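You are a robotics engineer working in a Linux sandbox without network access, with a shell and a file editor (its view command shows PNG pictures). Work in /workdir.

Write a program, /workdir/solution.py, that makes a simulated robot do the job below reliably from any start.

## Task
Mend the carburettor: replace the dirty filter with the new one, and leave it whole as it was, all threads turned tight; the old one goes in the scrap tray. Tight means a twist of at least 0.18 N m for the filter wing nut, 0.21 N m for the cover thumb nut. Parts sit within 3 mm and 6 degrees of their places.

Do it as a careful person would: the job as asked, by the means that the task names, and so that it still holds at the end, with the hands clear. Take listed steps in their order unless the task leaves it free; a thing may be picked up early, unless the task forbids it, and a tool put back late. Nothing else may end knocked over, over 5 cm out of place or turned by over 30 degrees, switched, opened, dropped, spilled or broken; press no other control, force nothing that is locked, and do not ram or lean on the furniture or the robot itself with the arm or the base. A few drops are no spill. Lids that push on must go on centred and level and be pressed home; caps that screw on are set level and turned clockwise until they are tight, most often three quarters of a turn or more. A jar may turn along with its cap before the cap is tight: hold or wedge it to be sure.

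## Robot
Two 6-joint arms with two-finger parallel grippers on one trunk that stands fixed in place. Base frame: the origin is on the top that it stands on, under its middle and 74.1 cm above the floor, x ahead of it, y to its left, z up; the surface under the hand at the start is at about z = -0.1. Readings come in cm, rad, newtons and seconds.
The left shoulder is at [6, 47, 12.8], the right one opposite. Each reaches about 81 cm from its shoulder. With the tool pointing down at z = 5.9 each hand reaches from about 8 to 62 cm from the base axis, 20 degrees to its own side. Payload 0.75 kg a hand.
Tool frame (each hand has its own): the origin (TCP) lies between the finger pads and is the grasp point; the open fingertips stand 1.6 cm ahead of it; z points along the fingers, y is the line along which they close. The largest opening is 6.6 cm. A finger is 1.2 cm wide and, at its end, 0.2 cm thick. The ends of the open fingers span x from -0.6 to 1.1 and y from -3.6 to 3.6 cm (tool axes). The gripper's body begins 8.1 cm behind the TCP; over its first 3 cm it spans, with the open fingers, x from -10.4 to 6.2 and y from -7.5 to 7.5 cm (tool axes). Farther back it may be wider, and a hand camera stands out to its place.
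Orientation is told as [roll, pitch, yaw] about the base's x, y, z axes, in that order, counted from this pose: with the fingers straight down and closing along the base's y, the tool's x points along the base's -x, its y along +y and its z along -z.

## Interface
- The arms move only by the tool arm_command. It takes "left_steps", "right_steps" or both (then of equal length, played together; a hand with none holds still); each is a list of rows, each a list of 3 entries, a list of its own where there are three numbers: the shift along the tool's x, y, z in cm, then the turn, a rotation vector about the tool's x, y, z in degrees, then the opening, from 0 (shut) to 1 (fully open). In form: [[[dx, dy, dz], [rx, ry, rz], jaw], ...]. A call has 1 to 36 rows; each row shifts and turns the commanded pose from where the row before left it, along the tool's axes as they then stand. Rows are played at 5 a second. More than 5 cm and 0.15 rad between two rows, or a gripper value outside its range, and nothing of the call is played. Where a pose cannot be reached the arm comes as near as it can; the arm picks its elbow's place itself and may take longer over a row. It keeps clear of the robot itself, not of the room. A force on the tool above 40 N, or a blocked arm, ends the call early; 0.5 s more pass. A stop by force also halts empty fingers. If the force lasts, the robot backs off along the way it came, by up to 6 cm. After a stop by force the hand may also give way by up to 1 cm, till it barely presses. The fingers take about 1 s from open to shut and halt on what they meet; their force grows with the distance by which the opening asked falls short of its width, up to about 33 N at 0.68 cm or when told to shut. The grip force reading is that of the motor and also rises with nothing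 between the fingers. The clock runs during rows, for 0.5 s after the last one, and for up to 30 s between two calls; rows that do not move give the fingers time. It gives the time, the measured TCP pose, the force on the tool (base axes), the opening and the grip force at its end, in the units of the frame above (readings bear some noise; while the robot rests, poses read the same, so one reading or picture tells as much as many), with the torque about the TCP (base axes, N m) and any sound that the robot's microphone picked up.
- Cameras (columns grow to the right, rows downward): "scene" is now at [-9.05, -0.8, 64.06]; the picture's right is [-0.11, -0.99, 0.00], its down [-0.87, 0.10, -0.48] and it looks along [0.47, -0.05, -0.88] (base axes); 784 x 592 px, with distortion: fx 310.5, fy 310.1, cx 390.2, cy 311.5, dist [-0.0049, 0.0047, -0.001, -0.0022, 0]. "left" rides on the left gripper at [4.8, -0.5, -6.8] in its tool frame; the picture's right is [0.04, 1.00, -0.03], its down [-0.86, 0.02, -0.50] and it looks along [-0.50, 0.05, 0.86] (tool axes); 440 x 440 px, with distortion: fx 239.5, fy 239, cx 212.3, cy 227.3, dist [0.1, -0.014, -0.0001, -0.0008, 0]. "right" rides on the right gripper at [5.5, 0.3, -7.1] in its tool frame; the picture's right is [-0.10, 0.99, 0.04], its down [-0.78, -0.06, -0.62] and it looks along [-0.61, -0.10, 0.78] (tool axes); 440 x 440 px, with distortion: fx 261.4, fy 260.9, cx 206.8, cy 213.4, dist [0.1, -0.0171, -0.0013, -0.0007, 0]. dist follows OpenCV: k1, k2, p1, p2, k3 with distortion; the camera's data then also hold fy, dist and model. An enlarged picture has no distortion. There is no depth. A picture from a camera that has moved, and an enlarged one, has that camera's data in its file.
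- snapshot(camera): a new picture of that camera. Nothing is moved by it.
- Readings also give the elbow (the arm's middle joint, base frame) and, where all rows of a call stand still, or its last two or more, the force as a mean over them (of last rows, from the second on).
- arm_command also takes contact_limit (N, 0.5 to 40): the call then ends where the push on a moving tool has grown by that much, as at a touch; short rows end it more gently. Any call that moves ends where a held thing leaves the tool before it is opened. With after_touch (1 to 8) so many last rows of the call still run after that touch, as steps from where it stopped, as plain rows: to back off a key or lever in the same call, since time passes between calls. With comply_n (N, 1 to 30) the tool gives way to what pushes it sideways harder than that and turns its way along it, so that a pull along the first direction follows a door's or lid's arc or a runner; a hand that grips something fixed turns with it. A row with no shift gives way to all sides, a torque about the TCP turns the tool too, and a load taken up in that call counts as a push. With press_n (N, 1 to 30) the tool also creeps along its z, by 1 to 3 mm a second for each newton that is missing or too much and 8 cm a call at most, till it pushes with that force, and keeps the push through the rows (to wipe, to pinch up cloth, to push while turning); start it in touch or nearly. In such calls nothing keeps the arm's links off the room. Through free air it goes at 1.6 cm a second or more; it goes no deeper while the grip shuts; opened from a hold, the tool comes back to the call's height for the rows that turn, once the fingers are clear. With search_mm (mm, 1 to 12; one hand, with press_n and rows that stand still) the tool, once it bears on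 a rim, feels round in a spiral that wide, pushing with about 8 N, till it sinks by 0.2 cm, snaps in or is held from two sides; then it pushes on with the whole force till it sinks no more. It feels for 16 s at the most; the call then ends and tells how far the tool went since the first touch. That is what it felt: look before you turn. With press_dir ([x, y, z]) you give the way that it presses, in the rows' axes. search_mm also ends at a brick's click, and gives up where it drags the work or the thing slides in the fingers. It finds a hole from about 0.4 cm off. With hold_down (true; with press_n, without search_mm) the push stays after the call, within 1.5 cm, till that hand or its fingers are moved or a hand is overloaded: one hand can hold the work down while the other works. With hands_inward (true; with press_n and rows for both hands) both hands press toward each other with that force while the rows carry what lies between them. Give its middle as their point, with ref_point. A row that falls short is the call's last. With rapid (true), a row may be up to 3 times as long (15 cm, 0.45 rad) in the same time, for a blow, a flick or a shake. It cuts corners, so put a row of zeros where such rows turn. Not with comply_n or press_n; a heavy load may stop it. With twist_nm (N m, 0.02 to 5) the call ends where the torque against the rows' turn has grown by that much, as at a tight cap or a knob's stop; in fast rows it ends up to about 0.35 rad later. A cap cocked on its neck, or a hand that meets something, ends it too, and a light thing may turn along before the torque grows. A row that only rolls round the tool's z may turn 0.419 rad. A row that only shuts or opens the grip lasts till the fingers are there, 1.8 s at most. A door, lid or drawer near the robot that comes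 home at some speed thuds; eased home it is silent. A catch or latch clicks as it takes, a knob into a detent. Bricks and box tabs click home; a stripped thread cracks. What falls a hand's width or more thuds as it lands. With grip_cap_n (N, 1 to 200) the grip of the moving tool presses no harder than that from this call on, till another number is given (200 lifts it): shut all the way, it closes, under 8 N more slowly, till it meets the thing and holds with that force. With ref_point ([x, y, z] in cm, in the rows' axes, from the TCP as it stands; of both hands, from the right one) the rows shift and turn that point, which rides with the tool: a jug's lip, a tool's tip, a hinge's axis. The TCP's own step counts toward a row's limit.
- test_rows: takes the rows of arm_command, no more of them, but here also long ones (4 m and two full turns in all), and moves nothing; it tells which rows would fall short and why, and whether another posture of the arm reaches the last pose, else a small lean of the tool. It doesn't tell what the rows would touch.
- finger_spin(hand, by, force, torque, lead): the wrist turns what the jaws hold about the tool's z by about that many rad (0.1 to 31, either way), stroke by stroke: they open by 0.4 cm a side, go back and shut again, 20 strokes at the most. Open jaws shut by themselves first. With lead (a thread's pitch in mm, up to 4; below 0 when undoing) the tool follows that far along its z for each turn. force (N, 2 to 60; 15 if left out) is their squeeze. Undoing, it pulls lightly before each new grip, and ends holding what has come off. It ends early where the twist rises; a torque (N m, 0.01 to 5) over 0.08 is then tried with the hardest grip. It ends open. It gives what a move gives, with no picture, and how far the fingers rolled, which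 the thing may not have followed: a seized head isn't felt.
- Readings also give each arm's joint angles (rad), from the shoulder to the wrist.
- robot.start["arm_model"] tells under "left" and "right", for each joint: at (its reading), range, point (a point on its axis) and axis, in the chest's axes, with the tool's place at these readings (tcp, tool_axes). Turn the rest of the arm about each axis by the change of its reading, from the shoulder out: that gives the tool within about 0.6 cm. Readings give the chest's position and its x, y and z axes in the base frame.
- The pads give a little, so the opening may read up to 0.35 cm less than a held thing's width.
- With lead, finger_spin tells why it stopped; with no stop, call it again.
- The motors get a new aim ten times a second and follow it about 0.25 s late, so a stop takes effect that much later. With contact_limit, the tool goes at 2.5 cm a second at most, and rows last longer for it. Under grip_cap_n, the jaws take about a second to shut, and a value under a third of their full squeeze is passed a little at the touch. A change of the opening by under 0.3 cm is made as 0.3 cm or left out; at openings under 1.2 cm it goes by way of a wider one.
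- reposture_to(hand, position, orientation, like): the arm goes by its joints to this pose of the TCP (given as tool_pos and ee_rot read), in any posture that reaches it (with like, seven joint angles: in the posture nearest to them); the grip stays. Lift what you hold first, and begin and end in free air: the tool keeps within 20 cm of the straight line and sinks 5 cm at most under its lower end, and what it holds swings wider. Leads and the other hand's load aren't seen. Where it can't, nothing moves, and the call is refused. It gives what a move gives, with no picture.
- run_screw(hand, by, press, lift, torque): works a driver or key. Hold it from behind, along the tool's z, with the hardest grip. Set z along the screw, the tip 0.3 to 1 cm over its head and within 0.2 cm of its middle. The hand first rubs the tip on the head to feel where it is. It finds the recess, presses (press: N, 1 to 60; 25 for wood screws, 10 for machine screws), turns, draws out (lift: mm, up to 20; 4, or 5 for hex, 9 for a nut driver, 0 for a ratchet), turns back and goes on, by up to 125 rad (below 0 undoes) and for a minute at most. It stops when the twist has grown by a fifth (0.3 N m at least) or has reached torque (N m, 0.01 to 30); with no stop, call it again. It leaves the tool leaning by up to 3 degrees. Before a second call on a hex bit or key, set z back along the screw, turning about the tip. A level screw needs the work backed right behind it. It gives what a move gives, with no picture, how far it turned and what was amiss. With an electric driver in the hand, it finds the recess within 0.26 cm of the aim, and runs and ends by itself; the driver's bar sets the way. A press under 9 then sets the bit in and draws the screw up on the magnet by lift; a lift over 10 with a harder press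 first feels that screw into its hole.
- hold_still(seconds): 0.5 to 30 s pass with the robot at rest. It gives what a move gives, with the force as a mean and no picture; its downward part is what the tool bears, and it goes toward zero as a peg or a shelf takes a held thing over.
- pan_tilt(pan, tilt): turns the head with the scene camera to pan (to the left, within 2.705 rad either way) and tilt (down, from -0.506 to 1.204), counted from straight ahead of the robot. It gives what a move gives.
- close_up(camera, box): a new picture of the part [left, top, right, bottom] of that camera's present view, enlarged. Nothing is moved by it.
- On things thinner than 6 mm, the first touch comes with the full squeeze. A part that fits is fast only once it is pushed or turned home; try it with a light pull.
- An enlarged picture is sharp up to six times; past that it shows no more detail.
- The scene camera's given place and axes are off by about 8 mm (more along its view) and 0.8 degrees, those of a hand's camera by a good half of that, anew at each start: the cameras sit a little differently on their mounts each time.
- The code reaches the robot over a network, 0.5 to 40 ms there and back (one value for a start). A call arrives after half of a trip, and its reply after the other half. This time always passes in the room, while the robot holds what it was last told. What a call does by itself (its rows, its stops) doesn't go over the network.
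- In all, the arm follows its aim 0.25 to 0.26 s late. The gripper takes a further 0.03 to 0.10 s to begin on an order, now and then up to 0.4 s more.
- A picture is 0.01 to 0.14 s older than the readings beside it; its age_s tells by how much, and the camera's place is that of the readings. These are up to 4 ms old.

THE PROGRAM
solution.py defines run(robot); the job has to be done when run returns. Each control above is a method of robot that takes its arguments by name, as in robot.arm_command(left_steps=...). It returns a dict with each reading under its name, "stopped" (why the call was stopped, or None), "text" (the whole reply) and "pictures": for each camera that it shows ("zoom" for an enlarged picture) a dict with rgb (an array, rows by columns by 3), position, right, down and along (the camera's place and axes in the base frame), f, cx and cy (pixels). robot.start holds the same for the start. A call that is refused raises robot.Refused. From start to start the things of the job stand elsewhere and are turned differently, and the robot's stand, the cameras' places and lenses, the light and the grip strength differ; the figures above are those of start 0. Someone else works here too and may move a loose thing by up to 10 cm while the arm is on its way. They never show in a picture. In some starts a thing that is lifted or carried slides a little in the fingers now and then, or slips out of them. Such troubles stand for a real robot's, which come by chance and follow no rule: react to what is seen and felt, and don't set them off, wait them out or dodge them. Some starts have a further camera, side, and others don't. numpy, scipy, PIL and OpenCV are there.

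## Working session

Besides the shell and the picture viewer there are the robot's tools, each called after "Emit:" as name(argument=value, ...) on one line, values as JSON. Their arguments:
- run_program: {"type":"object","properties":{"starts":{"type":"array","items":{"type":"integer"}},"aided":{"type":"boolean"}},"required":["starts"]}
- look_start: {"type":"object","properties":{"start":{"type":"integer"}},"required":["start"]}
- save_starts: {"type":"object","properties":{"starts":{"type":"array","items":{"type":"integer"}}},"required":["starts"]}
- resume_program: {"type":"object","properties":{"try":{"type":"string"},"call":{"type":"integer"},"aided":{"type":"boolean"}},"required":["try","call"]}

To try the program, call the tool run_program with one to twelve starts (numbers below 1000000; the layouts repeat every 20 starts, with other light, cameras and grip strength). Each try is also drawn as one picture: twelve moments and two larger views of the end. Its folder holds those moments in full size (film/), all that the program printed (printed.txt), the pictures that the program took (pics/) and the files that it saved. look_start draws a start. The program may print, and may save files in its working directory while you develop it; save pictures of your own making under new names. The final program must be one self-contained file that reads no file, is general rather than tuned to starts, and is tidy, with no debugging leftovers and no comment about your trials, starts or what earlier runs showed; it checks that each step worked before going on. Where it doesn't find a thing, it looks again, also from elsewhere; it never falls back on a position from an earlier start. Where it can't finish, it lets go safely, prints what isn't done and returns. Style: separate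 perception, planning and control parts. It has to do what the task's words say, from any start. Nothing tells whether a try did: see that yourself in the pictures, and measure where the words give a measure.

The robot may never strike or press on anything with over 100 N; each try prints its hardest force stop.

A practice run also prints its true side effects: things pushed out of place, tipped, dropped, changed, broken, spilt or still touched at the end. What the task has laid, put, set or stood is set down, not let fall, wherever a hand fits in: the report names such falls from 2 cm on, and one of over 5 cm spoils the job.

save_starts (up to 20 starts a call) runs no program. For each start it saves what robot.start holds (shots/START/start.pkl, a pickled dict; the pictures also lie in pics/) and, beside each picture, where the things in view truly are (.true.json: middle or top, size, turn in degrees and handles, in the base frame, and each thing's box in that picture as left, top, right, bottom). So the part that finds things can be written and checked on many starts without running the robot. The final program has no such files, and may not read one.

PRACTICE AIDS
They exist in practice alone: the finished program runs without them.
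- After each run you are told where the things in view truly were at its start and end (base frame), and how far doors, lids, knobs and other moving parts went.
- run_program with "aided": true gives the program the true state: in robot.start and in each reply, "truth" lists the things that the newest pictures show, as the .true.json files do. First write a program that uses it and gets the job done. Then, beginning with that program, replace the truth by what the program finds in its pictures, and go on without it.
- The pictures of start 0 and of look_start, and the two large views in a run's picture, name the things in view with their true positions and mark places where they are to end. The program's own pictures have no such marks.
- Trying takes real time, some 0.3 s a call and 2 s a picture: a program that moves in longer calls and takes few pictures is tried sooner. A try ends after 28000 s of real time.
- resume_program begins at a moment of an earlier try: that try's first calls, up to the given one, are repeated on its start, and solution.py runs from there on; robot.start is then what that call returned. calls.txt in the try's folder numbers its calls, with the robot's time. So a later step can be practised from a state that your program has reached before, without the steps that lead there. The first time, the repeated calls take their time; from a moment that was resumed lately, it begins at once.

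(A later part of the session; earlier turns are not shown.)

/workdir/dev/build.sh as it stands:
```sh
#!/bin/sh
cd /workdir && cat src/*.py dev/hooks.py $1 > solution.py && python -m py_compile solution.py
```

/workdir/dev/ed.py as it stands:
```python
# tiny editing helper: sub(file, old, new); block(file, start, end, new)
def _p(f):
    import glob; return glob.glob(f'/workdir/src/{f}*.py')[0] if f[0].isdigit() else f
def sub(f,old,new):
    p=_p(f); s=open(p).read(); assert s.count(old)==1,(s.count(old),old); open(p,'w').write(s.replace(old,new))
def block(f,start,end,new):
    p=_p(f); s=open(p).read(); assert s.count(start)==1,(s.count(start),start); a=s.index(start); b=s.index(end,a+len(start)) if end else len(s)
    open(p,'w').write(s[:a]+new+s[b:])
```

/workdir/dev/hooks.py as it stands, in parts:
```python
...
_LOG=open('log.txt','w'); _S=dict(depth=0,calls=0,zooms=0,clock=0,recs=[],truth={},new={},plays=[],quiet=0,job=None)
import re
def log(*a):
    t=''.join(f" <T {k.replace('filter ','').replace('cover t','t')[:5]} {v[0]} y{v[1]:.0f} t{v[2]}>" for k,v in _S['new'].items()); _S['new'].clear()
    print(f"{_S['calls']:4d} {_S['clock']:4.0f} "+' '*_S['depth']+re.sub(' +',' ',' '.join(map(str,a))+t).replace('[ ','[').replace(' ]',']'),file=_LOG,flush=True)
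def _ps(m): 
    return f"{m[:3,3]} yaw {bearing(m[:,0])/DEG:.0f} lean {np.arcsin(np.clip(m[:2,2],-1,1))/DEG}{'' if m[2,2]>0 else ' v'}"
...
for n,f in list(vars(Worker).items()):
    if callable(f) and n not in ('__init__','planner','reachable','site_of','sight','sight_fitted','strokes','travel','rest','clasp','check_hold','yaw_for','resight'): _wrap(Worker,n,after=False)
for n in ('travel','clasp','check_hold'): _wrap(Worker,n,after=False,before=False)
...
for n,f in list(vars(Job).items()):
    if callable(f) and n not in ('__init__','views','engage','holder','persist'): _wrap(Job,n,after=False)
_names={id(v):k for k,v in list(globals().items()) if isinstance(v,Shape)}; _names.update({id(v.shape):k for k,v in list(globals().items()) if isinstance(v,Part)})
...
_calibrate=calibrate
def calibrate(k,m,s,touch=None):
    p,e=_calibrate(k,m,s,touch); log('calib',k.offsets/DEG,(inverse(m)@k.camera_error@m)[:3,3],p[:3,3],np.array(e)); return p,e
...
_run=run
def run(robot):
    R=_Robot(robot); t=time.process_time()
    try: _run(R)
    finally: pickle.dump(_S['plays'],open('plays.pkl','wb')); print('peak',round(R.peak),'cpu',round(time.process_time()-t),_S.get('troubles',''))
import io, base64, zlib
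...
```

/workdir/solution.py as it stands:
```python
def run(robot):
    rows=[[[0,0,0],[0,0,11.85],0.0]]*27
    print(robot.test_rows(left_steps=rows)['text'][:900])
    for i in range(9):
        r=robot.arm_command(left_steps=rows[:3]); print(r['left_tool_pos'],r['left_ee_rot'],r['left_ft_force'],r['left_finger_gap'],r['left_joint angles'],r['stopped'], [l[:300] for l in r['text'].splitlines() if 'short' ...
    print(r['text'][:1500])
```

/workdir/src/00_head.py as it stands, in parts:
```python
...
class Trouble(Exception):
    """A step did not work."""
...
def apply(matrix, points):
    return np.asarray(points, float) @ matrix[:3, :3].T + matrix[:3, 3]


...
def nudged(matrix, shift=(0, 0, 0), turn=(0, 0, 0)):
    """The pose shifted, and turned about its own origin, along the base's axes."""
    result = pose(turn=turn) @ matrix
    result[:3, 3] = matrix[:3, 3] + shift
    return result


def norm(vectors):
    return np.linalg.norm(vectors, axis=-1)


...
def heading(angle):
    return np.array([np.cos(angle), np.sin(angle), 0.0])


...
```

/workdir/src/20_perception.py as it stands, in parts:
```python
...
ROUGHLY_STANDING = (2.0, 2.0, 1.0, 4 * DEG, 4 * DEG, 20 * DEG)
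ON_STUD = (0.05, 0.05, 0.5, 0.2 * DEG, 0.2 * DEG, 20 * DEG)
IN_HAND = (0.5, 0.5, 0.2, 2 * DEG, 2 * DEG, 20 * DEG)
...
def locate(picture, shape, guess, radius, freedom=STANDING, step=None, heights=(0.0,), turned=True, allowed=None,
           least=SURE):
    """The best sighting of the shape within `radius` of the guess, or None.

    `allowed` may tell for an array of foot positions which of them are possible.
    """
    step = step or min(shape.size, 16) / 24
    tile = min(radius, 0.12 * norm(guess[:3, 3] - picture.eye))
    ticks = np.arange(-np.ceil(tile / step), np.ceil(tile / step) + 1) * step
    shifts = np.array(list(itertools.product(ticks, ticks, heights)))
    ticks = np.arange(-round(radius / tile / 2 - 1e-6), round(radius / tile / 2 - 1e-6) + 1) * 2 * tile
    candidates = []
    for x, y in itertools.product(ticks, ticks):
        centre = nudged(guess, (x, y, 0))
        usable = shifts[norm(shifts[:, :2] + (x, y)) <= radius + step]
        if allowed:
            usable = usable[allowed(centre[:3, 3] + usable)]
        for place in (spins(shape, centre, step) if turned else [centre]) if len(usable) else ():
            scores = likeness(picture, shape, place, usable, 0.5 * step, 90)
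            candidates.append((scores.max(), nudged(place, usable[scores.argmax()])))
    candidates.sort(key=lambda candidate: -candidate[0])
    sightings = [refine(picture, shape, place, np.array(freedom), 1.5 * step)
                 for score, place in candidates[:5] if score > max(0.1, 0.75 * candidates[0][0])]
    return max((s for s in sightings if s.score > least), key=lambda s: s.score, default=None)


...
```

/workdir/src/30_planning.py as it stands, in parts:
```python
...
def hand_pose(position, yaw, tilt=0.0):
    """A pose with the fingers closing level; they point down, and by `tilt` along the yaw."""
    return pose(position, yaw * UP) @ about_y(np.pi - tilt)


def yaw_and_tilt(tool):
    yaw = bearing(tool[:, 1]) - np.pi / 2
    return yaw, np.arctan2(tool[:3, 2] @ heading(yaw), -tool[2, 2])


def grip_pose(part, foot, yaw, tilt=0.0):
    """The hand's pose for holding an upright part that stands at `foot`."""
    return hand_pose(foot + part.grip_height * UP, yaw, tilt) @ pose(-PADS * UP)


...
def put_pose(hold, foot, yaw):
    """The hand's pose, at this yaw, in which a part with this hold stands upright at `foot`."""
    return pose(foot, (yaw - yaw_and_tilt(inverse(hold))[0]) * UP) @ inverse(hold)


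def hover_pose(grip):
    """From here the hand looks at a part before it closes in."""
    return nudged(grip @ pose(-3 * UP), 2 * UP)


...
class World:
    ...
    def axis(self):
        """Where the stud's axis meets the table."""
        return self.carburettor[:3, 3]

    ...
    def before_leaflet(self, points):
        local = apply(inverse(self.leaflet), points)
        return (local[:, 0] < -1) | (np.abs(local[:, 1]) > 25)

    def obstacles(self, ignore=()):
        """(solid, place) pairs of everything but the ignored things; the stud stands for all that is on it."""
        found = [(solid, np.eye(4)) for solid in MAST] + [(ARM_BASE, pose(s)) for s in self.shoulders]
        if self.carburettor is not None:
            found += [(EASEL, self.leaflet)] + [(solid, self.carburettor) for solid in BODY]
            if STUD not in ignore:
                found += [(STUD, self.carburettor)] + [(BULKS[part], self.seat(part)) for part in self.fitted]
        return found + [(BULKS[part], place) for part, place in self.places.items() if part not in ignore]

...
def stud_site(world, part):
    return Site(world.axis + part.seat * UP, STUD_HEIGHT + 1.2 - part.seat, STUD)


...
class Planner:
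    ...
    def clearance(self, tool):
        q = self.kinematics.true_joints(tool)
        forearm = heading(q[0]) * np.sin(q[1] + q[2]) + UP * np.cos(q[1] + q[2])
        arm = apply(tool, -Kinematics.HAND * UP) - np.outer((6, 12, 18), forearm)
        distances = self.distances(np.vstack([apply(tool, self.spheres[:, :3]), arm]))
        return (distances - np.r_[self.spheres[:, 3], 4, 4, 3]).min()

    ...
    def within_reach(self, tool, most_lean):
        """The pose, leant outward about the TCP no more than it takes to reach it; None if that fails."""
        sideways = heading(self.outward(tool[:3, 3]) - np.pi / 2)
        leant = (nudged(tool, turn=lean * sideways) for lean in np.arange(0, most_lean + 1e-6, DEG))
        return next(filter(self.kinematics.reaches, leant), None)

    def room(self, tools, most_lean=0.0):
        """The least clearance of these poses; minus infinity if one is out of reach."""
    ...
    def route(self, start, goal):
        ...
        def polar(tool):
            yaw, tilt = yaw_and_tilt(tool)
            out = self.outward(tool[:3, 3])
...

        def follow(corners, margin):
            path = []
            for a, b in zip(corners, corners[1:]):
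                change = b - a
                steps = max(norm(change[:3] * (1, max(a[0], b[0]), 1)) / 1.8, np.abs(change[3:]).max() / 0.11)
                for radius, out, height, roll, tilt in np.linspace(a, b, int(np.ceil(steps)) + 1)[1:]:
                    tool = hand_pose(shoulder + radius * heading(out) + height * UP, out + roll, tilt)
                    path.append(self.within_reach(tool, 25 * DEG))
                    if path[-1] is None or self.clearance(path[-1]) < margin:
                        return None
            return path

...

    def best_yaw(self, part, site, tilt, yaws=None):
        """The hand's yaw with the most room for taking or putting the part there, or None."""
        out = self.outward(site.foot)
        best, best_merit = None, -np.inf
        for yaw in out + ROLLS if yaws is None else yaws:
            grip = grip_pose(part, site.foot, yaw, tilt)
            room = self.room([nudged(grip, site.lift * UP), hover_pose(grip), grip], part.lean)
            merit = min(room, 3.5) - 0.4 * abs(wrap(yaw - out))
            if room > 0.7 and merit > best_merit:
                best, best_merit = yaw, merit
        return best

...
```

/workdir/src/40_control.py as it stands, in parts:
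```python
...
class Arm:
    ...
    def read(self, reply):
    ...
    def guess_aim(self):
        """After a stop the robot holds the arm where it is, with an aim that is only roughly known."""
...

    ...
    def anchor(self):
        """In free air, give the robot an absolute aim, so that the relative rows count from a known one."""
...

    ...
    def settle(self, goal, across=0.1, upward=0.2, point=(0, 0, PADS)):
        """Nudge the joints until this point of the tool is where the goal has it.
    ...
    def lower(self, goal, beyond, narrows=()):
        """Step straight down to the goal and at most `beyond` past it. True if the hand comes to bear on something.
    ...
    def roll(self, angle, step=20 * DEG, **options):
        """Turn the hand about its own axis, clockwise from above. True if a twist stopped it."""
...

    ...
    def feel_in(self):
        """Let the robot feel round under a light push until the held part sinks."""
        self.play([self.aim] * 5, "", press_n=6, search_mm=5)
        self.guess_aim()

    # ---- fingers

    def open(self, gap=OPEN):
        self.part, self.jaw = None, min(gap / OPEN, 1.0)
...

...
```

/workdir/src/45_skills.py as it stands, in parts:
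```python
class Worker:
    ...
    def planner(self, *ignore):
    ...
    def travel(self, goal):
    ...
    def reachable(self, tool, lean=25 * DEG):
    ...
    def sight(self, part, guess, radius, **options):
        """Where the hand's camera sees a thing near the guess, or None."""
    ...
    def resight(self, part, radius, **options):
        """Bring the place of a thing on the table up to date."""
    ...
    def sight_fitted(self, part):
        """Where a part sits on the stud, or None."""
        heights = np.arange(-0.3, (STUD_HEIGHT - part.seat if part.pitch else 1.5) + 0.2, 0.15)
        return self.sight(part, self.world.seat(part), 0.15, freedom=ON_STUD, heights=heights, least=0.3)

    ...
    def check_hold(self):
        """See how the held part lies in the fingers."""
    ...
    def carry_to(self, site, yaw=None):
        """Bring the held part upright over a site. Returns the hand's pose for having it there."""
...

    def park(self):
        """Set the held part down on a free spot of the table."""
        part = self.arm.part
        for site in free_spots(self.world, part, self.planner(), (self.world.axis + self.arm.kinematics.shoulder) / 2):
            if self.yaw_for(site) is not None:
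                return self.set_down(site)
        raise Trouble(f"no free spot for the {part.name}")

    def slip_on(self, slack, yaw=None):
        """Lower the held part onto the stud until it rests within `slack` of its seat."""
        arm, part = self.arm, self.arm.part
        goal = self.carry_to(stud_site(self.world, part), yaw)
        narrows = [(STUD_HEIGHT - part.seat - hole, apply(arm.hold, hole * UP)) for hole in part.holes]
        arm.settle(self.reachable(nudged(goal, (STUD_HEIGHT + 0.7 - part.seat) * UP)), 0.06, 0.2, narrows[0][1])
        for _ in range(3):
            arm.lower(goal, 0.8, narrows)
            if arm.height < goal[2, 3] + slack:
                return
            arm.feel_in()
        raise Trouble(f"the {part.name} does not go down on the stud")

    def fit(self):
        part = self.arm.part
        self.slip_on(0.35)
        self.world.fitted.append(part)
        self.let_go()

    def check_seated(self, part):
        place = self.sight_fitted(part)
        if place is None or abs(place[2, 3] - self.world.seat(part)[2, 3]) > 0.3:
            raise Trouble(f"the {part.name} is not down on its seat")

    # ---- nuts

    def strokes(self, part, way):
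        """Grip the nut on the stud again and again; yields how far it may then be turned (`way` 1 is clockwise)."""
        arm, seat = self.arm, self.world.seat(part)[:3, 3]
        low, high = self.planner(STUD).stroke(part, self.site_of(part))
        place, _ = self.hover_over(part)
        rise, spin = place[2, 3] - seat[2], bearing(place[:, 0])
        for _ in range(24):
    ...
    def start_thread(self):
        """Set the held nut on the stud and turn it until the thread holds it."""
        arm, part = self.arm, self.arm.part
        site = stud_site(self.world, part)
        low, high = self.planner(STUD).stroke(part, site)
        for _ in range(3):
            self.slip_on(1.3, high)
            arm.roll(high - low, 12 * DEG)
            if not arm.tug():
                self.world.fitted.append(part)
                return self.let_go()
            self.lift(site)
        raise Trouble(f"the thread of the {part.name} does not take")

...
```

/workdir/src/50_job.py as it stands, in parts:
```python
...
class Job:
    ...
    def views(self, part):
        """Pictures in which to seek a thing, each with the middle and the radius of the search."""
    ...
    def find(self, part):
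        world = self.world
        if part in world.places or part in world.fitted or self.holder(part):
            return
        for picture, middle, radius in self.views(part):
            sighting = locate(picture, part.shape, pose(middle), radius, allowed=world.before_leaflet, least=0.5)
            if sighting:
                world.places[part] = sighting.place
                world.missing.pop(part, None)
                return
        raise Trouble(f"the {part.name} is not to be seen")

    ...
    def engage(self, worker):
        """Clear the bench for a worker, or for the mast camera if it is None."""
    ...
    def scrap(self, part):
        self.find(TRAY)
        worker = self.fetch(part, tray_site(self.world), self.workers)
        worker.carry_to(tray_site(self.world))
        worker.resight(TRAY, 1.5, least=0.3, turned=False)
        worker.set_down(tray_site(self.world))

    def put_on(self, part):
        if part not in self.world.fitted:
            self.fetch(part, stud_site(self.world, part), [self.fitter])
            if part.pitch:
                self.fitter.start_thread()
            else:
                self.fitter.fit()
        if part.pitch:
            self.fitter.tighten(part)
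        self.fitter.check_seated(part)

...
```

View /tmp/m.png

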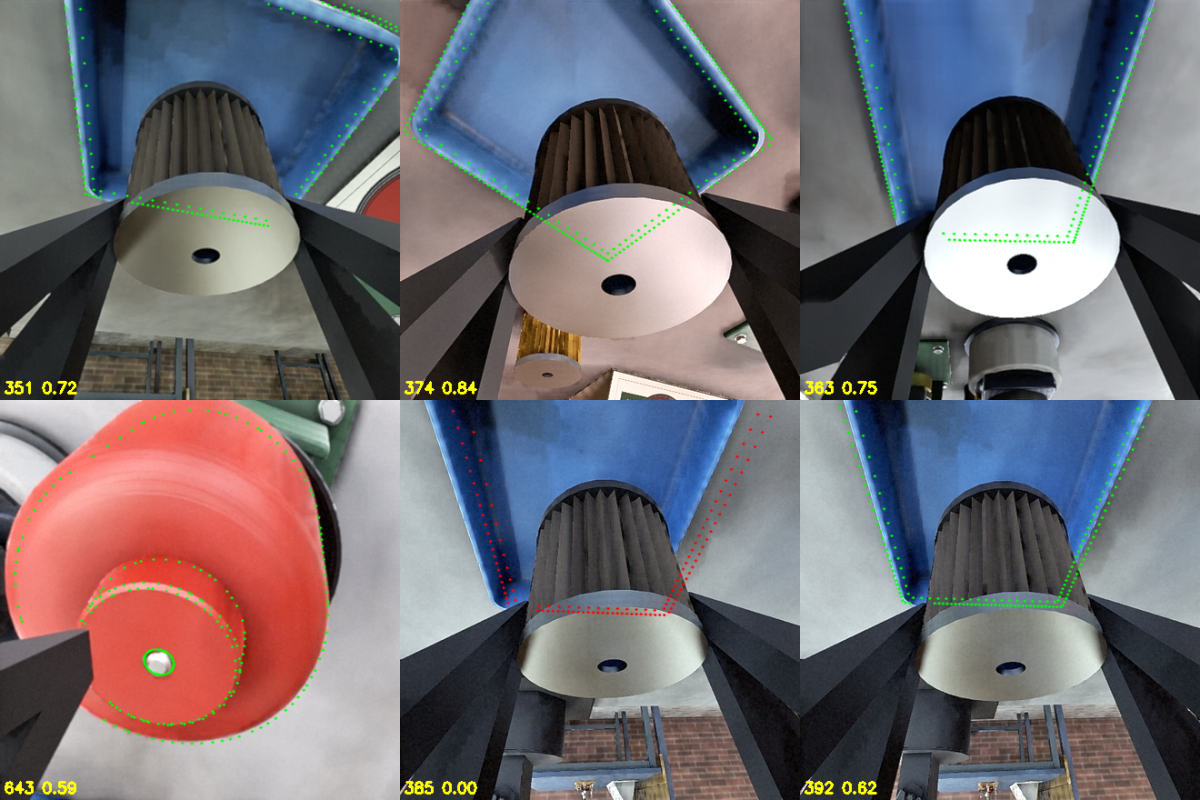

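```bash
cd /workdir && python - <<'EOF'
exec(open('/workdir/dev/ed.py').read())
sub('20','ON_STUD = (0.05, 0.05, 0.5, 0.2 * DEG, 0.2 * DEG, 20 * DEG)','''ON_THREAD = (0.2, 0.2, 1.0, 0.2 * DEG, 0.2 * DEG, 20 * DEG)
ON_STUD = (0.3, 0.3, 1.0, 3 * DEG, 3 * DEG, 20 * DEG)''')
sub('20','''            candidates.append((scores.max()''','''            scores *= 1 - 0.1 * norm(usable[:, :2] + (x, y)) / (radius + step)
            candidates.append((scores.max()''')
block('45','        heights = np.arange(-0.3, (STUD','    def calibrate(','''        seat = self.world.seat(part)
        if part.pitch:
            return self.sight(part, seat, 0.2, freedom=ON_THREAD, step=0.07, least=0.35,
                              heights=np.arange(-0.3, STUD_HEIGHT - part.seat + 0.2, 0.12))
        return self.sight(part, seat, 0.4, freedom=ON_STUD, heights=np.arange(-0.3, 1.7, 0.15), least=0.35)

''')
block('45','    def check_seated(','    # ---- nuts','''    def check_seated(self, part):
        place, seat = self.sight_fitted(part), self.world.seat(part)
        if place is None or norm(place[:3, 3] - seat[:3, 3]) > 0.4 or norm(place[:2, 2]) > 3 * DEG:
            raise Trouble(f"the {part.name} is not down on its seat")

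''')
block('30','        def follow(corners, margin):','    def best_yaw(','''        def waypoint(radius, out, height, roll, tilt):
            tools = (hand_pose(shoulder + nearer * heading(out) + height * UP, out + roll, tilt)
                     for nearer in np.arange(radius, radius - 20, -1.0))
            return next((tool for tool in (self.within_reach(t, 15 * DEG) for t in tools) if tool is not None), None)

        def leg(corners, margin):
            path = []
            for a, b in zip(corners, corners[1:]):
                change = b - a
                steps = max(norm(change[:3] * (1, max(a[0], b[0]), 1)) / 1.8, np.abs(change[3:]).max() / 0.11)
                for corner in np.linspace(a, b, int(np.ceil(steps)) + 1)[1:]:
                    path.append(waypoint(*corner))
                    if path[-1] is None or self.clearance(path[-1]) < margin:
                        return None
            return path

        first, last = polar(start), polar(goal)
        tight = [self.clearance(start) - 0.6, self.room([goal], 15 * DEG) - 0.6]
        if norm(start[:3, 3] - goal[:3, 3]) < 3 and np.abs(first - last)[3:].max() < 0.5:
            path = leg([first, last], min(2.5, *tight))
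            if path is not None:
                return path
        for margin, drawn_in, rise in itertools.product((2.5, 1.2), (None, 36, 27), (0, 2, 4, 7, 10, 15, 20, 25)):
            tops = [np.r_[end[:2], max(first[2], last[2]) + rise, end[3:]] for end in (first, last)]
            inner = [np.r_[min(top[0], drawn_in), top[1:]] for top in tops] if drawn_in else []
            legs = (leg([first, tops[0]], min(margin, tight[0])), leg([tops[0], *inner, tops[1]], margin),
                    leg([tops[1], last], min(margin, tight[1])))
            if all(path is not None for path in legs):
                return sum(legs, [])
        raise Trouble("no clear way for the arm")

''')
sub('40','''search_mm=5)
        self.guess_aim()
''','''search_mm=5)
        self.guess_aim()
        self.anchor()
''')
block('45','    def slip_on(','    def fit(','''    def slip_on(self, slack, yaw=None):
        """Lower the held part onto the stud until it rests within `slack` of its seat."""
        arm, part = self.arm, self.arm.part
        site = stud_site(self.world, part)
        goal = self.carry_to(site, yaw)
        above = self.reachable(nudged(goal, (site.lift - 0.5) * UP))
        arm.settle(above, 0.06, 0.2, apply(arm.hold, part.holes[0] * UP))
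        for _ in range(3):
            arm.lower(goal, 0.8, [(STUD_HEIGHT - part.seat - hole, apply(arm.hold, hole * UP)) for hole in part.holes])
            self.check_hold()
            if (arm.tool @ arm.hold)[2, 3] < site.foot[2] + slack:
                return
            goal = put_pose(arm.hold, site.foot, yaw_and_tilt(goal)[0])
            arm.feel_in()
        raise Trouble(f"the {part.name} does not go down on the stud")

''')
sub('45','''            arm.roll(high - low, 12 * DEG)
''','''            arm.roll(high - low, 8 * DEG, twist_nm=0.2)
''')
sub('45','least=0.3, turned=False)' if False else 'def park(self):','def park(self):')
sub('50','worker.resight(TRAY, 1.5, least=0.3, turned=False)','worker.resight(TRAY, 1.8, step=0.25, least=0.3, turned=False)')
sub('30','''    def obstacles(''','''    def on_bench(self, points):
        """Which of these points lie where a loose thing can be."""
        bases = norm(points[:, None, :2] - np.array(self.shoulders)[:, :2]).min(axis=1)
        return self.before_leaflet(points) & (points[:, 0] > -10) & (bases > 11) & (norm(points[:, :2]) > 4.5)

    def obstacles(''')
sub('50','radius, allowed=world.before_leaflet, least=0.5)','radius, allowed=world.on_bench, least=0.5)')
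sub('50','''        for picture, middle, radius in self.views(part):''','''        if norm(world.missing.get(part, np.full(3, np.inf))[:2] - world.axis[:2]) < 4:
            if self.engage(self.fitter).finds_on_stud(part):
                world.fitted.append(part)
                del world.missing[part]
                return
        for picture, middle, radius in self.views(part):''')
sub('45','''    def calibrate(''','''    def finds_on_stud(self, part):
        site = stud_site(self.world, part)
        self.travel(hover_pose(grip_pose(part, site.foot, self.planner(STUD).best_yaw(part, site, 0.0))))
        return self.sight_fitted(part) is not None

    def calibrate(''')
sub('50','''    def put_on(self, part):
''','''    def put_on(self, part):
        self.find(part)
''')
sub('dev/hooks.py',"'yaw_for','resight')","'yaw_for','resight','let_go','back_off','hover_over','carry_to','lift')")
sub('dev/hooks.py',"'holder','persist')","'holder','persist','find')")
sub('dev/hooks.py',"print('peak',round(R.peak),'cpu',round(time.process_time()-t),_S.get('troubles',''))","_print('peak',round(R.peak),'cpu',round(time.process_time()-t),_S.get('troubles',''))")
sub('dev/hooks.py',"import re\n","import re\n_print=print\ndef print(*a):\n    if a[0]!='Trouble:': _print(*a)\n")
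EOF
sh dev/build.sh
```

```text
(no output)
```

Emit:
run_program(starts=[132,128,124,125,126,127,129,130], aided=true)

```text
start 132: the program crashed; ended at 0 s after 0 calls; force stops 0; side effects: none; picture: runs/029_start132/film.png
truly, at the start (base frame, cm): new filter middle [3.0, 13.8, 2.3], turned -144.0 degrees; filter cover middle [11.5, 5.3, 12.8], turned -90.0 degrees; cover thumb nut middle [11.5, 5.3, 18.3], turned 54.0 degrees; scrap tray top [3.7, -25.0, -0.2], turned -90.0 degrees; leaflet middle [37.9, 4.6, 12.6], turned -90.0 degrees; scrap tray middle [3.7, -25.0, 1.0], turned -90.0 degrees
truly, at the end (base frame, cm): new filter middle [3.0, 13.8, 2.3], turned -144.0 degrees; filter cover middle [11.5, 5.3, 12.8], turned -90.0 degrees; cover thumb nut middle [11.5, 5.3, 18.3], turned 54.0 degrees; scrap tray top [3.7, -25.0, -0.2], turned -90.0 degrees; leaflet middle [37.9, 4.6, 12.6], turned -90.0 degrees; scrap tray middle [3.7, -25.0, 1.0], turned -90.0 degrees
peak 0 cpu 0 
Traceback (most recent call last):
  File "solution.py", line 1619, in run
    try: _run2(robot)
         ~~~~~^^^^^^^
  File "solution.py", line 1599, in run
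    try: _run(R)
         ~~~~^^^
  File "solution.py", line 1496, in run
    Job(robot).do()
    ~~~~~~~~~~~~~^^
  File "solution.py", line 1531, in g
    if before: log(name,*map(_s,a))
               ~~~^^^^^^^^^^^^^^^^^
  File "solution.py", line 1510, in log
    print(f"{_S['calls']:4d} {_S['clock']:4.0f} "+' '*_S['depth']+re.sub(' +',' ',' '.join(map(str,a))+t).replace('[ ','[').replace(' ]',']'),file=_LOG,flush=True)
    ~~~~~^^^^^^^^^^^^^^^^^^^^^^^^^^^^^^^^^^^^^^^^^^^^^^^^^^^^^^^^^^^^^^^^^^^^^^^^^^^^^^^^^^^^^^^^^^^^^^^^^^^^^^^^^^^^^^^^^^^^^^^^^^^^^^^^^^^^^^^^^^^^^^^^^^^^^^^^^^
TypeError: print() got an unexpected keyword argument 'file'

start 128: the program crashed; ended at 0 s after 0 calls; force stops 0; side effects: none; picture: runs/029_start128/film.png
truly, at the start (base frame, cm): new filter middle [37.3, -25.4, 2.6], turned -153.0 degrees; filter cover middle [29.7, -1.1, 13.1], turned -96.0 degrees; cover thumb nut middle [29.7, -1.1, 18.6], turned -146.0 degrees; scrap tray top [18.4, -30.8, 0.1], turned -106.0 degrees; scrap tray middle [18.4, -30.8, 1.3], turned -106.0 degrees
truly, at the end (base frame, cm): new filter middle [37.3, -25.4, 2.6], turned -153.0 degrees; filter cover middle [29.7, -1.1, 13.1], turned -96.0 degrees; cover thumb nut middle [29.7, -1.1, 18.6], turned -146.0 degrees; scrap tray top [18.4, -30.8, 0.1], turned -106.0 degrees; scrap tray middle [18.4, -30.8, 1.3], turned -106.0 degrees
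peak 0 cpu 0 
Traceback (most recent call last):
  File "solution.py", line 1619, in run
    try: _run2(robot)
         ~~~~~^^^^^^^
  File "solution.py", line 1599, in run
    try: _run(R)
         ~~~~^^^
  File "solution.py", line 1496, in run
    Job(robot).do()
    ~~~~~~~~~~~~~^^
  File "solution.py", line 1531, in g
    if before: log(name,*map(_s,a))
               ~~~^^^^^^^^^^^^^^^^^
  File "solution.py", line 1510, in log
    print(f"{_S['calls']:4d} {_S['clock']:4.0f} "+' '*_S['depth']+re.sub(' +',' ',' '.join(map(str,a))+t).replace('[ ','[').replace(' ]',']'),file=_LOG,flush=True)
    ~~~~~^^^^^^^^^^^^^^^^^^^^^^^^^^^^^^^^^^^^^^^^^^^^^^^^^^^^^^^^^^^^^^^^^^^^^^^^^^^^^^^^^^^^^^^^^^^^^^^^^^^^^^^^^^^^^^^^^^^^^^^^^^^^^^^^^^^^^^^^^^^^^^^^^^^^^^^^^^
TypeError: print() got an unexpected keyword argument 'file'

start 124: the program crashed; ended at 0 s after 0 calls; force stops 0; side effects: none; picture: runs/029_start124/film.png
truly, at the start (base frame, cm): new filter middle [33.1, -1.1, 2.2], turned -160.0 degrees; filter cover middle [32.7, 11.5, 12.7], turned -87.0 degrees; cover thumb nut middle [32.7, 11.5, 18.1], turned 28.0 degrees; scrap tray top [25.2, -19.3, -0.3], turned -85.0 degrees; scrap tray middle [25.2, -19.3, 0.9], turned -85.0 degrees; leaflet middle [56.1, 19.6, 12.6], turned -78.0 degrees
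truly, at the end (base frame, cm): new filter middle [33.1, -1.1, 2.2], turned -160.0 degrees; filter cover middle [32.7, 11.5, 12.7], turned -87.0 degrees; cover thumb nut middle [32.7, 11.5, 18.1], turned 28.0 degrees; scrap tray top [25.2, -19.3, -0.3], turned -85.0 degrees; scrap tray middle [25.2, -19.3, 0.9], turned -85.0 degrees; leaflet middle [56.1, 19.6, 12.6], turned -78.0 degrees
peak 0 cpu 0 
Traceback (most recent call last):
  File "solution.py", line 1619, in run
    try: _run2(robot)
         ~~~~~^^^^^^^
  File "solution.py", line 1599, in run
    try: _run(R)
         ~~~~^^^
  File "solution.py", line 1496, in run
    Job(robot).do()
    ~~~~~~~~~~~~~^^
  File "solution.py", line 1531, in g
    if before: log(name,*map(_s,a))
               ~~~^^^^^^^^^^^^^^^^^
  File "solution.py", line 1510, in log
    print(f"{_S['calls']:4d} {_S['clock']:4.0f} "+' '*_S['depth']+re.sub(' +',' ',' '.join(map(str,a))+t).replace('[ ','[').replace(' ]',']'),file=_LOG,flush=True)
    ~~~~~^^^^^^^^^^^^^^^^^^^^^^^^^^^^^^^^^^^^^^^^^^^^^^^^^^^^^^^^^^^^^^^^^^^^^^^^^^^^^^^^^^^^^^^^^^^^^^^^^^^^^^^^^^^^^^^^^^^^^^^^^^^^^^^^^^^^^^^^^^^^^^^^^^^^^^^^^^
TypeError: print() got an unexpected keyword argument 'file'

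start 125: the program crashed; ended at 0 s after 0 calls; force stops 0; side effects: none; picture: runs/029_start125/film.png
truly, at the start (base frame, cm): new filter middle [30.7, -8.7, 2.6], turned 88.0 degrees; filter cover middle [28.4, 9.1, 13.1], turned -89.0 degrees; cover thumb nut middle [28.4, 9.1, 18.7], turned 148.0 degrees; scrap tray top [20.7, -21.4, 0.1], turned -95.0 degrees; scrap tray middle [20.7, -21.4, 1.3], turned -95.0 degrees; leaflet middle [60.2, 0.6, 13.0], turned -86.0 degrees
truly, at the end (base frame, cm): new filter middle [30.7, -8.7, 2.6], turned 88.0 degrees; filter cover middle [28.4, 9.1, 13.1], turned -89.0 degrees; cover thumb nut middle [28.4, 9.1, 18.7], turned 148.0 degrees; scrap tray top [20.7, -21.4, 0.1], turned -95.0 degrees; scrap tray middle [20.7, -21.4, 1.3], turned -95.0 degrees; leaflet middle [60.2, 0.6, 13.0], turned -86.0 degrees
peak 0 cpu 0 
Traceback (most recent call last):
  File "solution.py", line 1619, in run
    try: _run2(robot)
         ~~~~~^^^^^^^
  File "solution.py", line 1599, in run
    try: _run(R)
         ~~~~^^^
  File "solution.py", line 1496, in run
    Job(robot).do()
    ~~~~~~~~~~~~~^^
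  File "solution.py", line 1531, in g
    if before: log(name,*map(_s,a))
               ~~~^^^^^^^^^^^^^^^^^
  File "solution.py", line 1510, in log
    print(f"{_S['calls']:4d} {_S['clock']:4.0f} "+' '*_S['depth']+re.sub(' +',' ',' '.join(map(str,a))+t).replace('[ ','[').replace(' ]',']'),file=_LOG,flush=True)
    ~~~~~^^^^^^^^^^^^^^^^^^^^^^^^^^^^^^^^^^^^^^^^^^^^^^^^^^^^^^^^^^^^^^^^^^^^^^^^^^^^^^^^^^^^^^^^^^^^^^^^^^^^^^^^^^^^^^^^^^^^^^^^^^^^^^^^^^^^^^^^^^^^^^^^^^^^^^^^^^
TypeError: print() got an unexpected keyword argument 'file'

start 126: the program crashed; ended at 0 s after 0 calls; force stops 0; side effects: none; picture: runs/029_start126/film.png
truly, at the start (base frame, cm): new filter middle [32.5, -6.6, 2.4], turned -30.0 degrees; filter cover middle [22.9, 12.1, 12.9], turned -89.0 degrees; cover thumb nut middle [22.9, 12.1, 18.3], turned -89.0 degrees; scrap tray top [18.4, -17.0, -0.1], turned -94.0 degrees; scrap tray middle [18.4, -17.0, 1.1], turned -94.0 degrees; leaflet middle [49.9, 3.2, 12.8], turned -85.0 degrees
truly, at the end (base frame, cm): new filter middle [32.5, -6.6, 2.4], turned -30.0 degrees; filter cover middle [22.9, 12.1, 12.9], turned -89.0 degrees; cover thumb nut middle [22.9, 12.1, 18.3], turned -89.0 degrees; scrap tray top [18.4, -17.0, -0.1], turned -94.0 degrees; scrap tray middle [18.4, -17.0, 1.1], turned -94.0 degrees; leaflet middle [49.9, 3.2, 12.8], turned -85.0 degrees
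peak 0 cpu 0 
Traceback (most recent call last):
  File "solution.py", line 1619, in run
    try: _run2(robot)
         ~~~~~^^^^^^^
  File "solution.py", line 1599, in run
    try: _run(R)
         ~~~~^^^
  File "solution.py", line 1496, in run
    Job(robot).do()
    ~~~~~~~~~~~~~^^
  File "solution.py", line 1531, in g
    if before: log(name,*map(_s,a))
               ~~~^^^^^^^^^^^^^^^^^
  File "solution.py", line 1510, in log
    print(f"{_S['calls']:4d} {_S['clock']:4.0f} "+' '*_S['depth']+re.sub(' +',' ',' '.join(map(str,a))+t).replace('[ ','[').replace(' ]',']'),file=_LOG,flush=True)
    ~~~~~^^^^^^^^^^^^^^^^^^^^^^^^^^^^^^^^^^^^^^^^^^^^^^^^^^^^^^^^^^^^^^^^^^^^^^^^^^^^^^^^^^^^^^^^^^^^^^^^^^^^^^^^^^^^^^^^^^^^^^^^^^^^^^^^^^^^^^^^^^^^^^^^^^^^^^^^^^
TypeError: print() got an unexpected keyword argument 'file'

start 127: the program crashed; ended at 0 s after 0 calls; force stops 0; side effects: none; picture: runs/029_start127/film.png
truly, at the start (base frame, cm): new filter middle [24.2, 3.3, 2.1], turned -90.0 degrees; filter cover middle [29.1, 12.2, 12.6], turned -83.0 degrees; cover thumb nut middle [29.1, 12.2, 18.1], turned 156.0 degrees; scrap tray top [27.5, -18.4, -0.4], turned -79.0 degrees; leaflet middle [56.8, 2.7, 12.5], turned -89.0 degrees; scrap tray middle [27.5, -18.4, 0.8], turned -79.0 degrees
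truly, at the end (base frame, cm): new filter middle [24.2, 3.3, 2.1], turned -90.0 degrees; filter cover middle [29.1, 12.2, 12.6], turned -83.0 degrees; cover thumb nut middle [29.1, 12.2, 18.1], turned 156.0 degrees; scrap tray top [27.5, -18.4, -0.4], turned -79.0 degrees; leaflet middle [56.8, 2.7, 12.5], turned -89.0 degrees; scrap tray middle [27.5, -18.4, 0.8], turned -79.0 degrees
peak 0 cpu 0 
Traceback (most recent call last):
  File "solution.py", line 1619, in run
    try: _run2(robot)
         ~~~~~^^^^^^^
  File "solution.py", line 1599, in run
    try: _run(R)
         ~~~~^^^
  File "solution.py", line 1496, in run
    Job(robot).do()
    ~~~~~~~~~~~~~^^
  File "solution.py", line 1531, in g
    if before: log(name,*map(_s,a))
               ~~~^^^^^^^^^^^^^^^^^
  File "solution.py", line 1510, in log
    print(f"{_S['calls']:4d} {_S['clock']:4.0f} "+' '*_S['depth']+re.sub(' +',' ',' '.join(map(str,a))+t).replace('[ ','[').replace(' ]',']'),file=_LOG,flush=True)
    ~~~~~^^^^^^^^^^^^^^^^^^^^^^^^^^^^^^^^^^^^^^^^^^^^^^^^^^^^^^^^^^^^^^^^^^^^^^^^^^^^^^^^^^^^^^^^^^^^^^^^^^^^^^^^^^^^^^^^^^^^^^^^^^^^^^^^^^^^^^^^^^^^^^^^^^^^^^^^^^
TypeError: print() got an unexpected keyword argument 'file'

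start 129: the program crashed; ended at 0 s after 0 calls; force stops 0; side effects: none; picture: runs/029_start129/film.png
truly, at the start (base frame, cm): new filter middle [30.1, -7.1, 2.7], turned 85.0 degrees; filter cover middle [24.6, 12.0, 13.2], turned -93.0 degrees; cover thumb nut middle [24.6, 12.0, 18.7], turned -10.0 degrees; scrap tray top [15.8, -19.3, 0.2], turned -102.0 degrees; scrap tray middle [15.8, -19.3, 1.4], turned -102.0 degrees; leaflet middle [53.6, 8.5, 13.1], turned -96.0 degrees
truly, at the end (base frame, cm): new filter middle [30.1, -7.1, 2.7], turned 85.0 degrees; filter cover middle [24.6, 12.0, 13.2], turned -93.0 degrees; cover thumb nut middle [24.6, 12.0, 18.7], turned -10.0 degrees; scrap tray top [15.8, -19.3, 0.2], turned -102.0 degrees; scrap tray middle [15.8, -19.3, 1.4], turned -102.0 degrees; leaflet middle [53.6, 8.5, 13.1], turned -96.0 degrees
peak 0 cpu 0 
Traceback (most recent call last):
  File "solution.py", line 1619, in run
    try: _run2(robot)
         ~~~~~^^^^^^^
  File "solution.py", line 1599, in run
    try: _run(R)
         ~~~~^^^
  File "solution.py", line 1496, in run
    Job(robot).do()
    ~~~~~~~~~~~~~^^
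  File "solution.py", line 1531, in g
    if before: log(name,*map(_s,a))
               ~~~^^^^^^^^^^^^^^^^^
  File "solution.py", line 1510, in log
    print(f"{_S['calls']:4d} {_S['clock']:4.0f} "+' '*_S['depth']+re.sub(' +',' ',' '.join(map(str,a))+t).replace('[ ','[').replace(' ]',']'),file=_LOG,flush=True)
    ~~~~~^^^^^^^^^^^^^^^^^^^^^^^^^^^^^^^^^^^^^^^^^^^^^^^^^^^^^^^^^^^^^^^^^^^^^^^^^^^^^^^^^^^^^^^^^^^^^^^^^^^^^^^^^^^^^^^^^^^^^^^^^^^^^^^^^^^^^^^^^^^^^^^^^^^^^^^^^^
TypeError: print() got an unexpected keyword argument 'file'

start 130: the program crashed; ended at 0 s after 0 calls; force stops 0; side effects: none; picture: runs/029_start130/film.png
truly, at the start (base frame, cm): new filter middle [31.0, 4.5, 2.1], turned 163.0 degrees; filter cover middle [20.6, 7.1, 12.6], turned -92.0 degrees; cover thumb nut middle [20.6, 7.1, 18.2], turned 145.0 degrees; scrap tray top [14.9, -8.4, -0.4], turned 109.0 degrees; leaflet middle [49.0, -1.1, 12.5], turned -83.0 degrees; scrap tray middle [14.9, -8.4, 0.8], turned 109.0 degrees
truly, at the end (base frame, cm): new filter middle [31.0, 4.5, 2.1], turned 163.0 degrees; filter cover middle [20.6, 7.1, 12.6], turned -92.0 degrees; cover thumb nut middle [20.6, 7.1, 18.2], turned 145.0 degrees; scrap tray top [14.9, -8.4, -0.4], turned 109.0 degrees; leaflet middle [49.0, -1.1, 12.5], turned -83.0 degrees; scrap tray middle [14.9, -8.4, 0.8], turned 109.0 degrees
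peak 0 cpu 0 
Traceback (most recent call last):
  File "solution.py", line 1619, in run
    try: _run2(robot)
         ~~~~~^^^^^^^
  File "solution.py", line 1599, in run
    try: _run(R)
         ~~~~^^^
  File "solution.py", line 1496, in run
    Job(robot).do()
    ~~~~~~~~~~~~~^^
  File "solution.py", line 1531, in g
    if before: log(name,*map(_s,a))
               ~~~^^^^^^^^^^^^^^^^^
  File "solution.py", line 1510, in log
    print(f"{_S['calls']:4d} {_S['clock']:4.0f} "+' '*_S['depth']+re.sub(' +',' ',' '.join(map(str,a))+t).replace('[ ','[').replace(' ]',']'),file=_LOG,flush=True)
    ~~~~~^^^^^^^^^^^^^^^^^^^^^^^^^^^^^^^^^^^^^^^^^^^^^^^^^^^^^^^^^^^^^^^^^^^^^^^^^^^^^^^^^^^^^^^^^^^^^^^^^^^^^^^^^^^^^^^^^^^^^^^^^^^^^^^^^^^^^^^^^^^^^^^^^^^^^^^^^^
TypeError: print() got an unexpected keyword argument 'file'
```

```bash
cd /workdir && python - <<'EOF'
exec(open('/workdir/dev/ed.py').read())
sub('dev/hooks.py',"def print(*a):\n    if a[0]!='Trouble:': _print(*a)\n","def print(*a,**k):\n    if a[0]!='Trouble:': _print(*a,**k)\n")
sub('dev/hooks.py',"    try: _run(R)\n","    try: _run(R)\n    except Exception as e: _print('CRASH',repr(e)[:200],[f'{f.name}:{f.line}'[:90] for f in traceback.extract_tb(e.__traceback__) if f.name!='g'][-2:])\n")
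EOF
rm -rf runs/029_*; sh dev/build.sh; python -m pyflakes --version; python -m pycodestyle --version
```

```text
python3.13: No module named pyflakes
python3.13: No module named pycodestyle
```

Emit:
run_program(starts=[132,128,124,125,126,127], aided=true)

```text
start 132: the program ran to its end; ended at 1277 s after 812 calls; force stops 0; side effects: none; picture: runs/030_start132/film.png
truly, at the start (base frame, cm): new filter middle [3.0, 13.8, 2.3], turned -144.0 degrees; filter cover middle [11.5, 5.3, 12.8], turned -90.0 degrees; cover thumb nut middle [11.5, 5.3, 18.3], turned 54.0 degrees; scrap tray top [3.7, -25.0, -0.2], turned -90.0 degrees; leaflet middle [37.9, 4.6, 12.6], turned -90.0 degrees; scrap tray middle [3.7, -25.0, 1.0], turned -90.0 degrees
truly, at the end (base frame, cm): filter cover middle [11.5, 5.3, 12.8], turned -95.0 degrees; cover thumb nut middle [11.5, 5.3, 18.2], turned 52.0 degrees; dirty filter middle [3.7, -24.3, 2.7], turned -58.0 degrees
peak 22 cpu 23

start 128: the program ran to its end; ended at 836 s after 627 calls; force stops 0; side effects: af nut is still touched; picture: runs/030_start128/film.png
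truly, at the start (base frame, cm): new filter middle [37.3, -25.4, 2.6], turned -153.0 degrees; filter cover middle [29.7, -1.1, 13.1], turned -96.0 degrees; cover thumb nut middle [29.7, -1.1, 18.6], turned -146.0 degrees; scrap tray top [18.4, -30.8, 0.1], turned -106.0 degrees; scrap tray middle [18.4, -30.8, 1.3], turned -106.0 degrees
truly, at the end (base frame, cm): new filter middle [29.7, -1.0, 11.4], turned -135.0 degrees; filter cover middle [6.9, -18.1, 4.3], turned -73.0 degrees; filter wing nut middle [29.8, -1.0, 20.5], turned -115.0 degrees; cover thumb nut middle [16.9, -14.2, 0.5], turned 29.0 degrees; dirty filter middle [18.6, -30.1, 3.0], turned -125.0 degrees; scrap tray top [18.4, -30.7, 0.1], turned -106.0 degrees; leaflet middle [56.1, 6.1, 13.0], turned -94.0 degrees; scrap tray middle [18.4, -30.7, 1.3], turned -106.0 degrees
Not done: the wing nut lies askew in the fingers
peak 20 cpu 21 ['329:the wing nut lies askew in the fingers', '381:the new filter slipped from the fingers', '480:the wing nut lies askew in the fingers', '510:the wing nut lies askew in the fingers', '533:the wing nut lies askew in the fingers', '555:the wing nut lies askew in the fingers', '586:the wing nut lies askew in the fingers', '626:the wing nut lies askew in the fingers']

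start 124: the program ran to its end; ended at 721 s after 469 calls; force stops 0; side effects: af old is still touched; picture: runs/030_start124/film.png
truly, at the start (base frame, cm): new filter middle [33.1, -1.1, 2.2], turned -160.0 degrees; filter cover middle [32.7, 11.5, 12.7], turned -87.0 degrees; cover thumb nut middle [32.7, 11.5, 18.1], turned 28.0 degrees; scrap tray top [25.2, -19.3, -0.3], turned -85.0 degrees; scrap tray middle [25.2, -19.3, 0.9], turned -85.0 degrees; leaflet middle [56.1, 19.6, 12.6], turned -78.0 degrees
truly, at the end (base frame, cm): new filter middle [33.1, -1.1, 2.2], turned -160.0 degrees; filter cover middle [10.2, 18.2, 3.9], turned -115.0 degrees; filter wing nut middle [28.1, 36.2, 0.1], turned -49.0 degrees; cover thumb nut middle [20.1, 28.3, 0.1], turned 102.0 degrees; dirty filter middle [28.3, 26.2, 7.3], turned -58.0 degrees; scrap tray top [25.2, -19.3, -0.3], turned -85.0 degrees; leaflet middle [56.1, 19.6, 12.6], turned -78.0 degrees; scrap tray middle [25.2, -19.3, 0.9], turned -85.0 degrees
Not done: no room to put the dirty filter
peak 23 cpu 20 ['355:no room to put the dirty filter', '378:no room to put the dirty filter', '402:no room to put the dirty filter', '424:no room to put the dirty filter', '445:no room to put the dirty filter', '468:no room to put the dirty filter']

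start 125: the program ran to its end; ended at 524 s after 338 calls; force stops 0; side effects: af nut is still touched; picture: runs/030_start125/film.png
truly, at the start (base frame, cm): new filter middle [30.7, -8.7, 2.6], turned 88.0 degrees; filter cover middle [28.4, 9.1, 13.1], turned -89.0 degrees; cover thumb nut middle [28.4, 9.1, 18.7], turned 148.0 degrees; scrap tray top [20.7, -21.4, 0.1], turned -95.0 degrees; scrap tray middle [20.7, -21.4, 1.3], turned -95.0 degrees; leaflet middle [60.2, 0.6, 13.0], turned -86.0 degrees
truly, at the end (base frame, cm): new filter middle [30.7, -8.7, 2.6], turned 88.0 degrees; filter cover middle [29.0, 33.9, 4.3], turned -59.0 degrees; filter wing nut middle [6.9, 22.0, 5.9], turned -114.0 degrees; cover thumb nut middle [16.8, 25.9, 0.5], turned -1.0 degrees; dirty filter middle [28.4, 9.1, 11.4], turned -89.0 degrees; scrap tray top [20.7, -21.4, 0.1], turned -95.0 degrees; scrap tray middle [20.7, -21.4, 1.3], turned -95.0 degrees
Not done: the wing nut lies askew in the fingers
peak 21 cpu 19 ['322:the wing nut lies askew in the fingers', '325:the wing nut lies askew in the fingers', '328:the wing nut lies askew in the fingers', '331:the wing nut lies askew in the fingers', '334:the wing nut lies askew in the fingers', '337:the wing nut lies askew in the fingers']

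start 126: the program ran to its end; ended at 730 s after 466 calls; force stops 0; side effects: none; picture: runs/030_start126/film.png
truly, at the start (base frame, cm): new filter middle [32.5, -6.6, 2.4], turned -30.0 degrees; filter cover middle [22.9, 12.1, 12.9], turned -89.0 degrees; cover thumb nut middle [22.9, 12.1, 18.3], turned -89.0 degrees; scrap tray top [18.4, -17.0, -0.1], turned -94.0 degrees; scrap tray middle [18.4, -17.0, 1.1], turned -94.0 degrees; leaflet middle [49.9, 3.2, 12.8], turned -85.0 degrees
truly, at the end (base frame, cm): new filter middle [22.9, 12.1, 11.2], turned -29.0 degrees; filter cover middle [24.0, 32.3, 4.1], turned -60.0 degrees; filter wing nut middle [8.3, 5.1, 0.3], turned 176.0 degrees; cover thumb nut middle [10.0, 24.3, 0.3], turned -75.0 degrees; dirty filter middle [18.8, -17.4, 2.8], turned -103.0 degrees; scrap tray top [18.5, -17.1, -0.1], turned -94.0 degrees
Not done: no room to take the wing nut
peak 24 cpu 22 ['440:the wing nut is not where it was', '447:no room to take the wing nut', '451:no room to take the wing nut', '455:no room to take the wing nut', '459:no room to take the wing nut', '463:no room to take the wing nut']

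start 127: the program ran to its end; ended at 1168 s after 719 calls; force stops 0; side effects: none; picture: runs/030_start127/film.png
truly, at the start (base frame, cm): new filter middle [24.2, 3.3, 2.1], turned -90.0 degrees; filter cover middle [29.1, 12.2, 12.6], turned -83.0 degrees; cover thumb nut middle [29.1, 12.2, 18.1], turned 156.0 degrees; scrap tray top [27.5, -18.4, -0.4], turned -79.0 degrees; leaflet middle [56.8, 2.7, 12.5], turned -89.0 degrees; scrap tray middle [27.5, -18.4, 0.8], turned -79.0 degrees
truly, at the end (base frame, cm): new filter middle [29.1, 12.2, 10.9], turned -39.0 degrees; filter cover middle [29.1, 12.3, 12.6], turned -83.0 degrees; cover thumb nut middle [29.1, 12.2, 18.0], turned -170.0 degrees; dirty filter middle [27.5, -18.2, 2.5], turned -137.0 degrees; scrap tray top [27.5, -18.4, -0.4], turned -79.0 degrees; scrap tray middle [27.5, -18.4, 0.8], turned -79.0 degrees
peak 26 cpu 23 ['428:the wing nut lies askew in the fingers']
```

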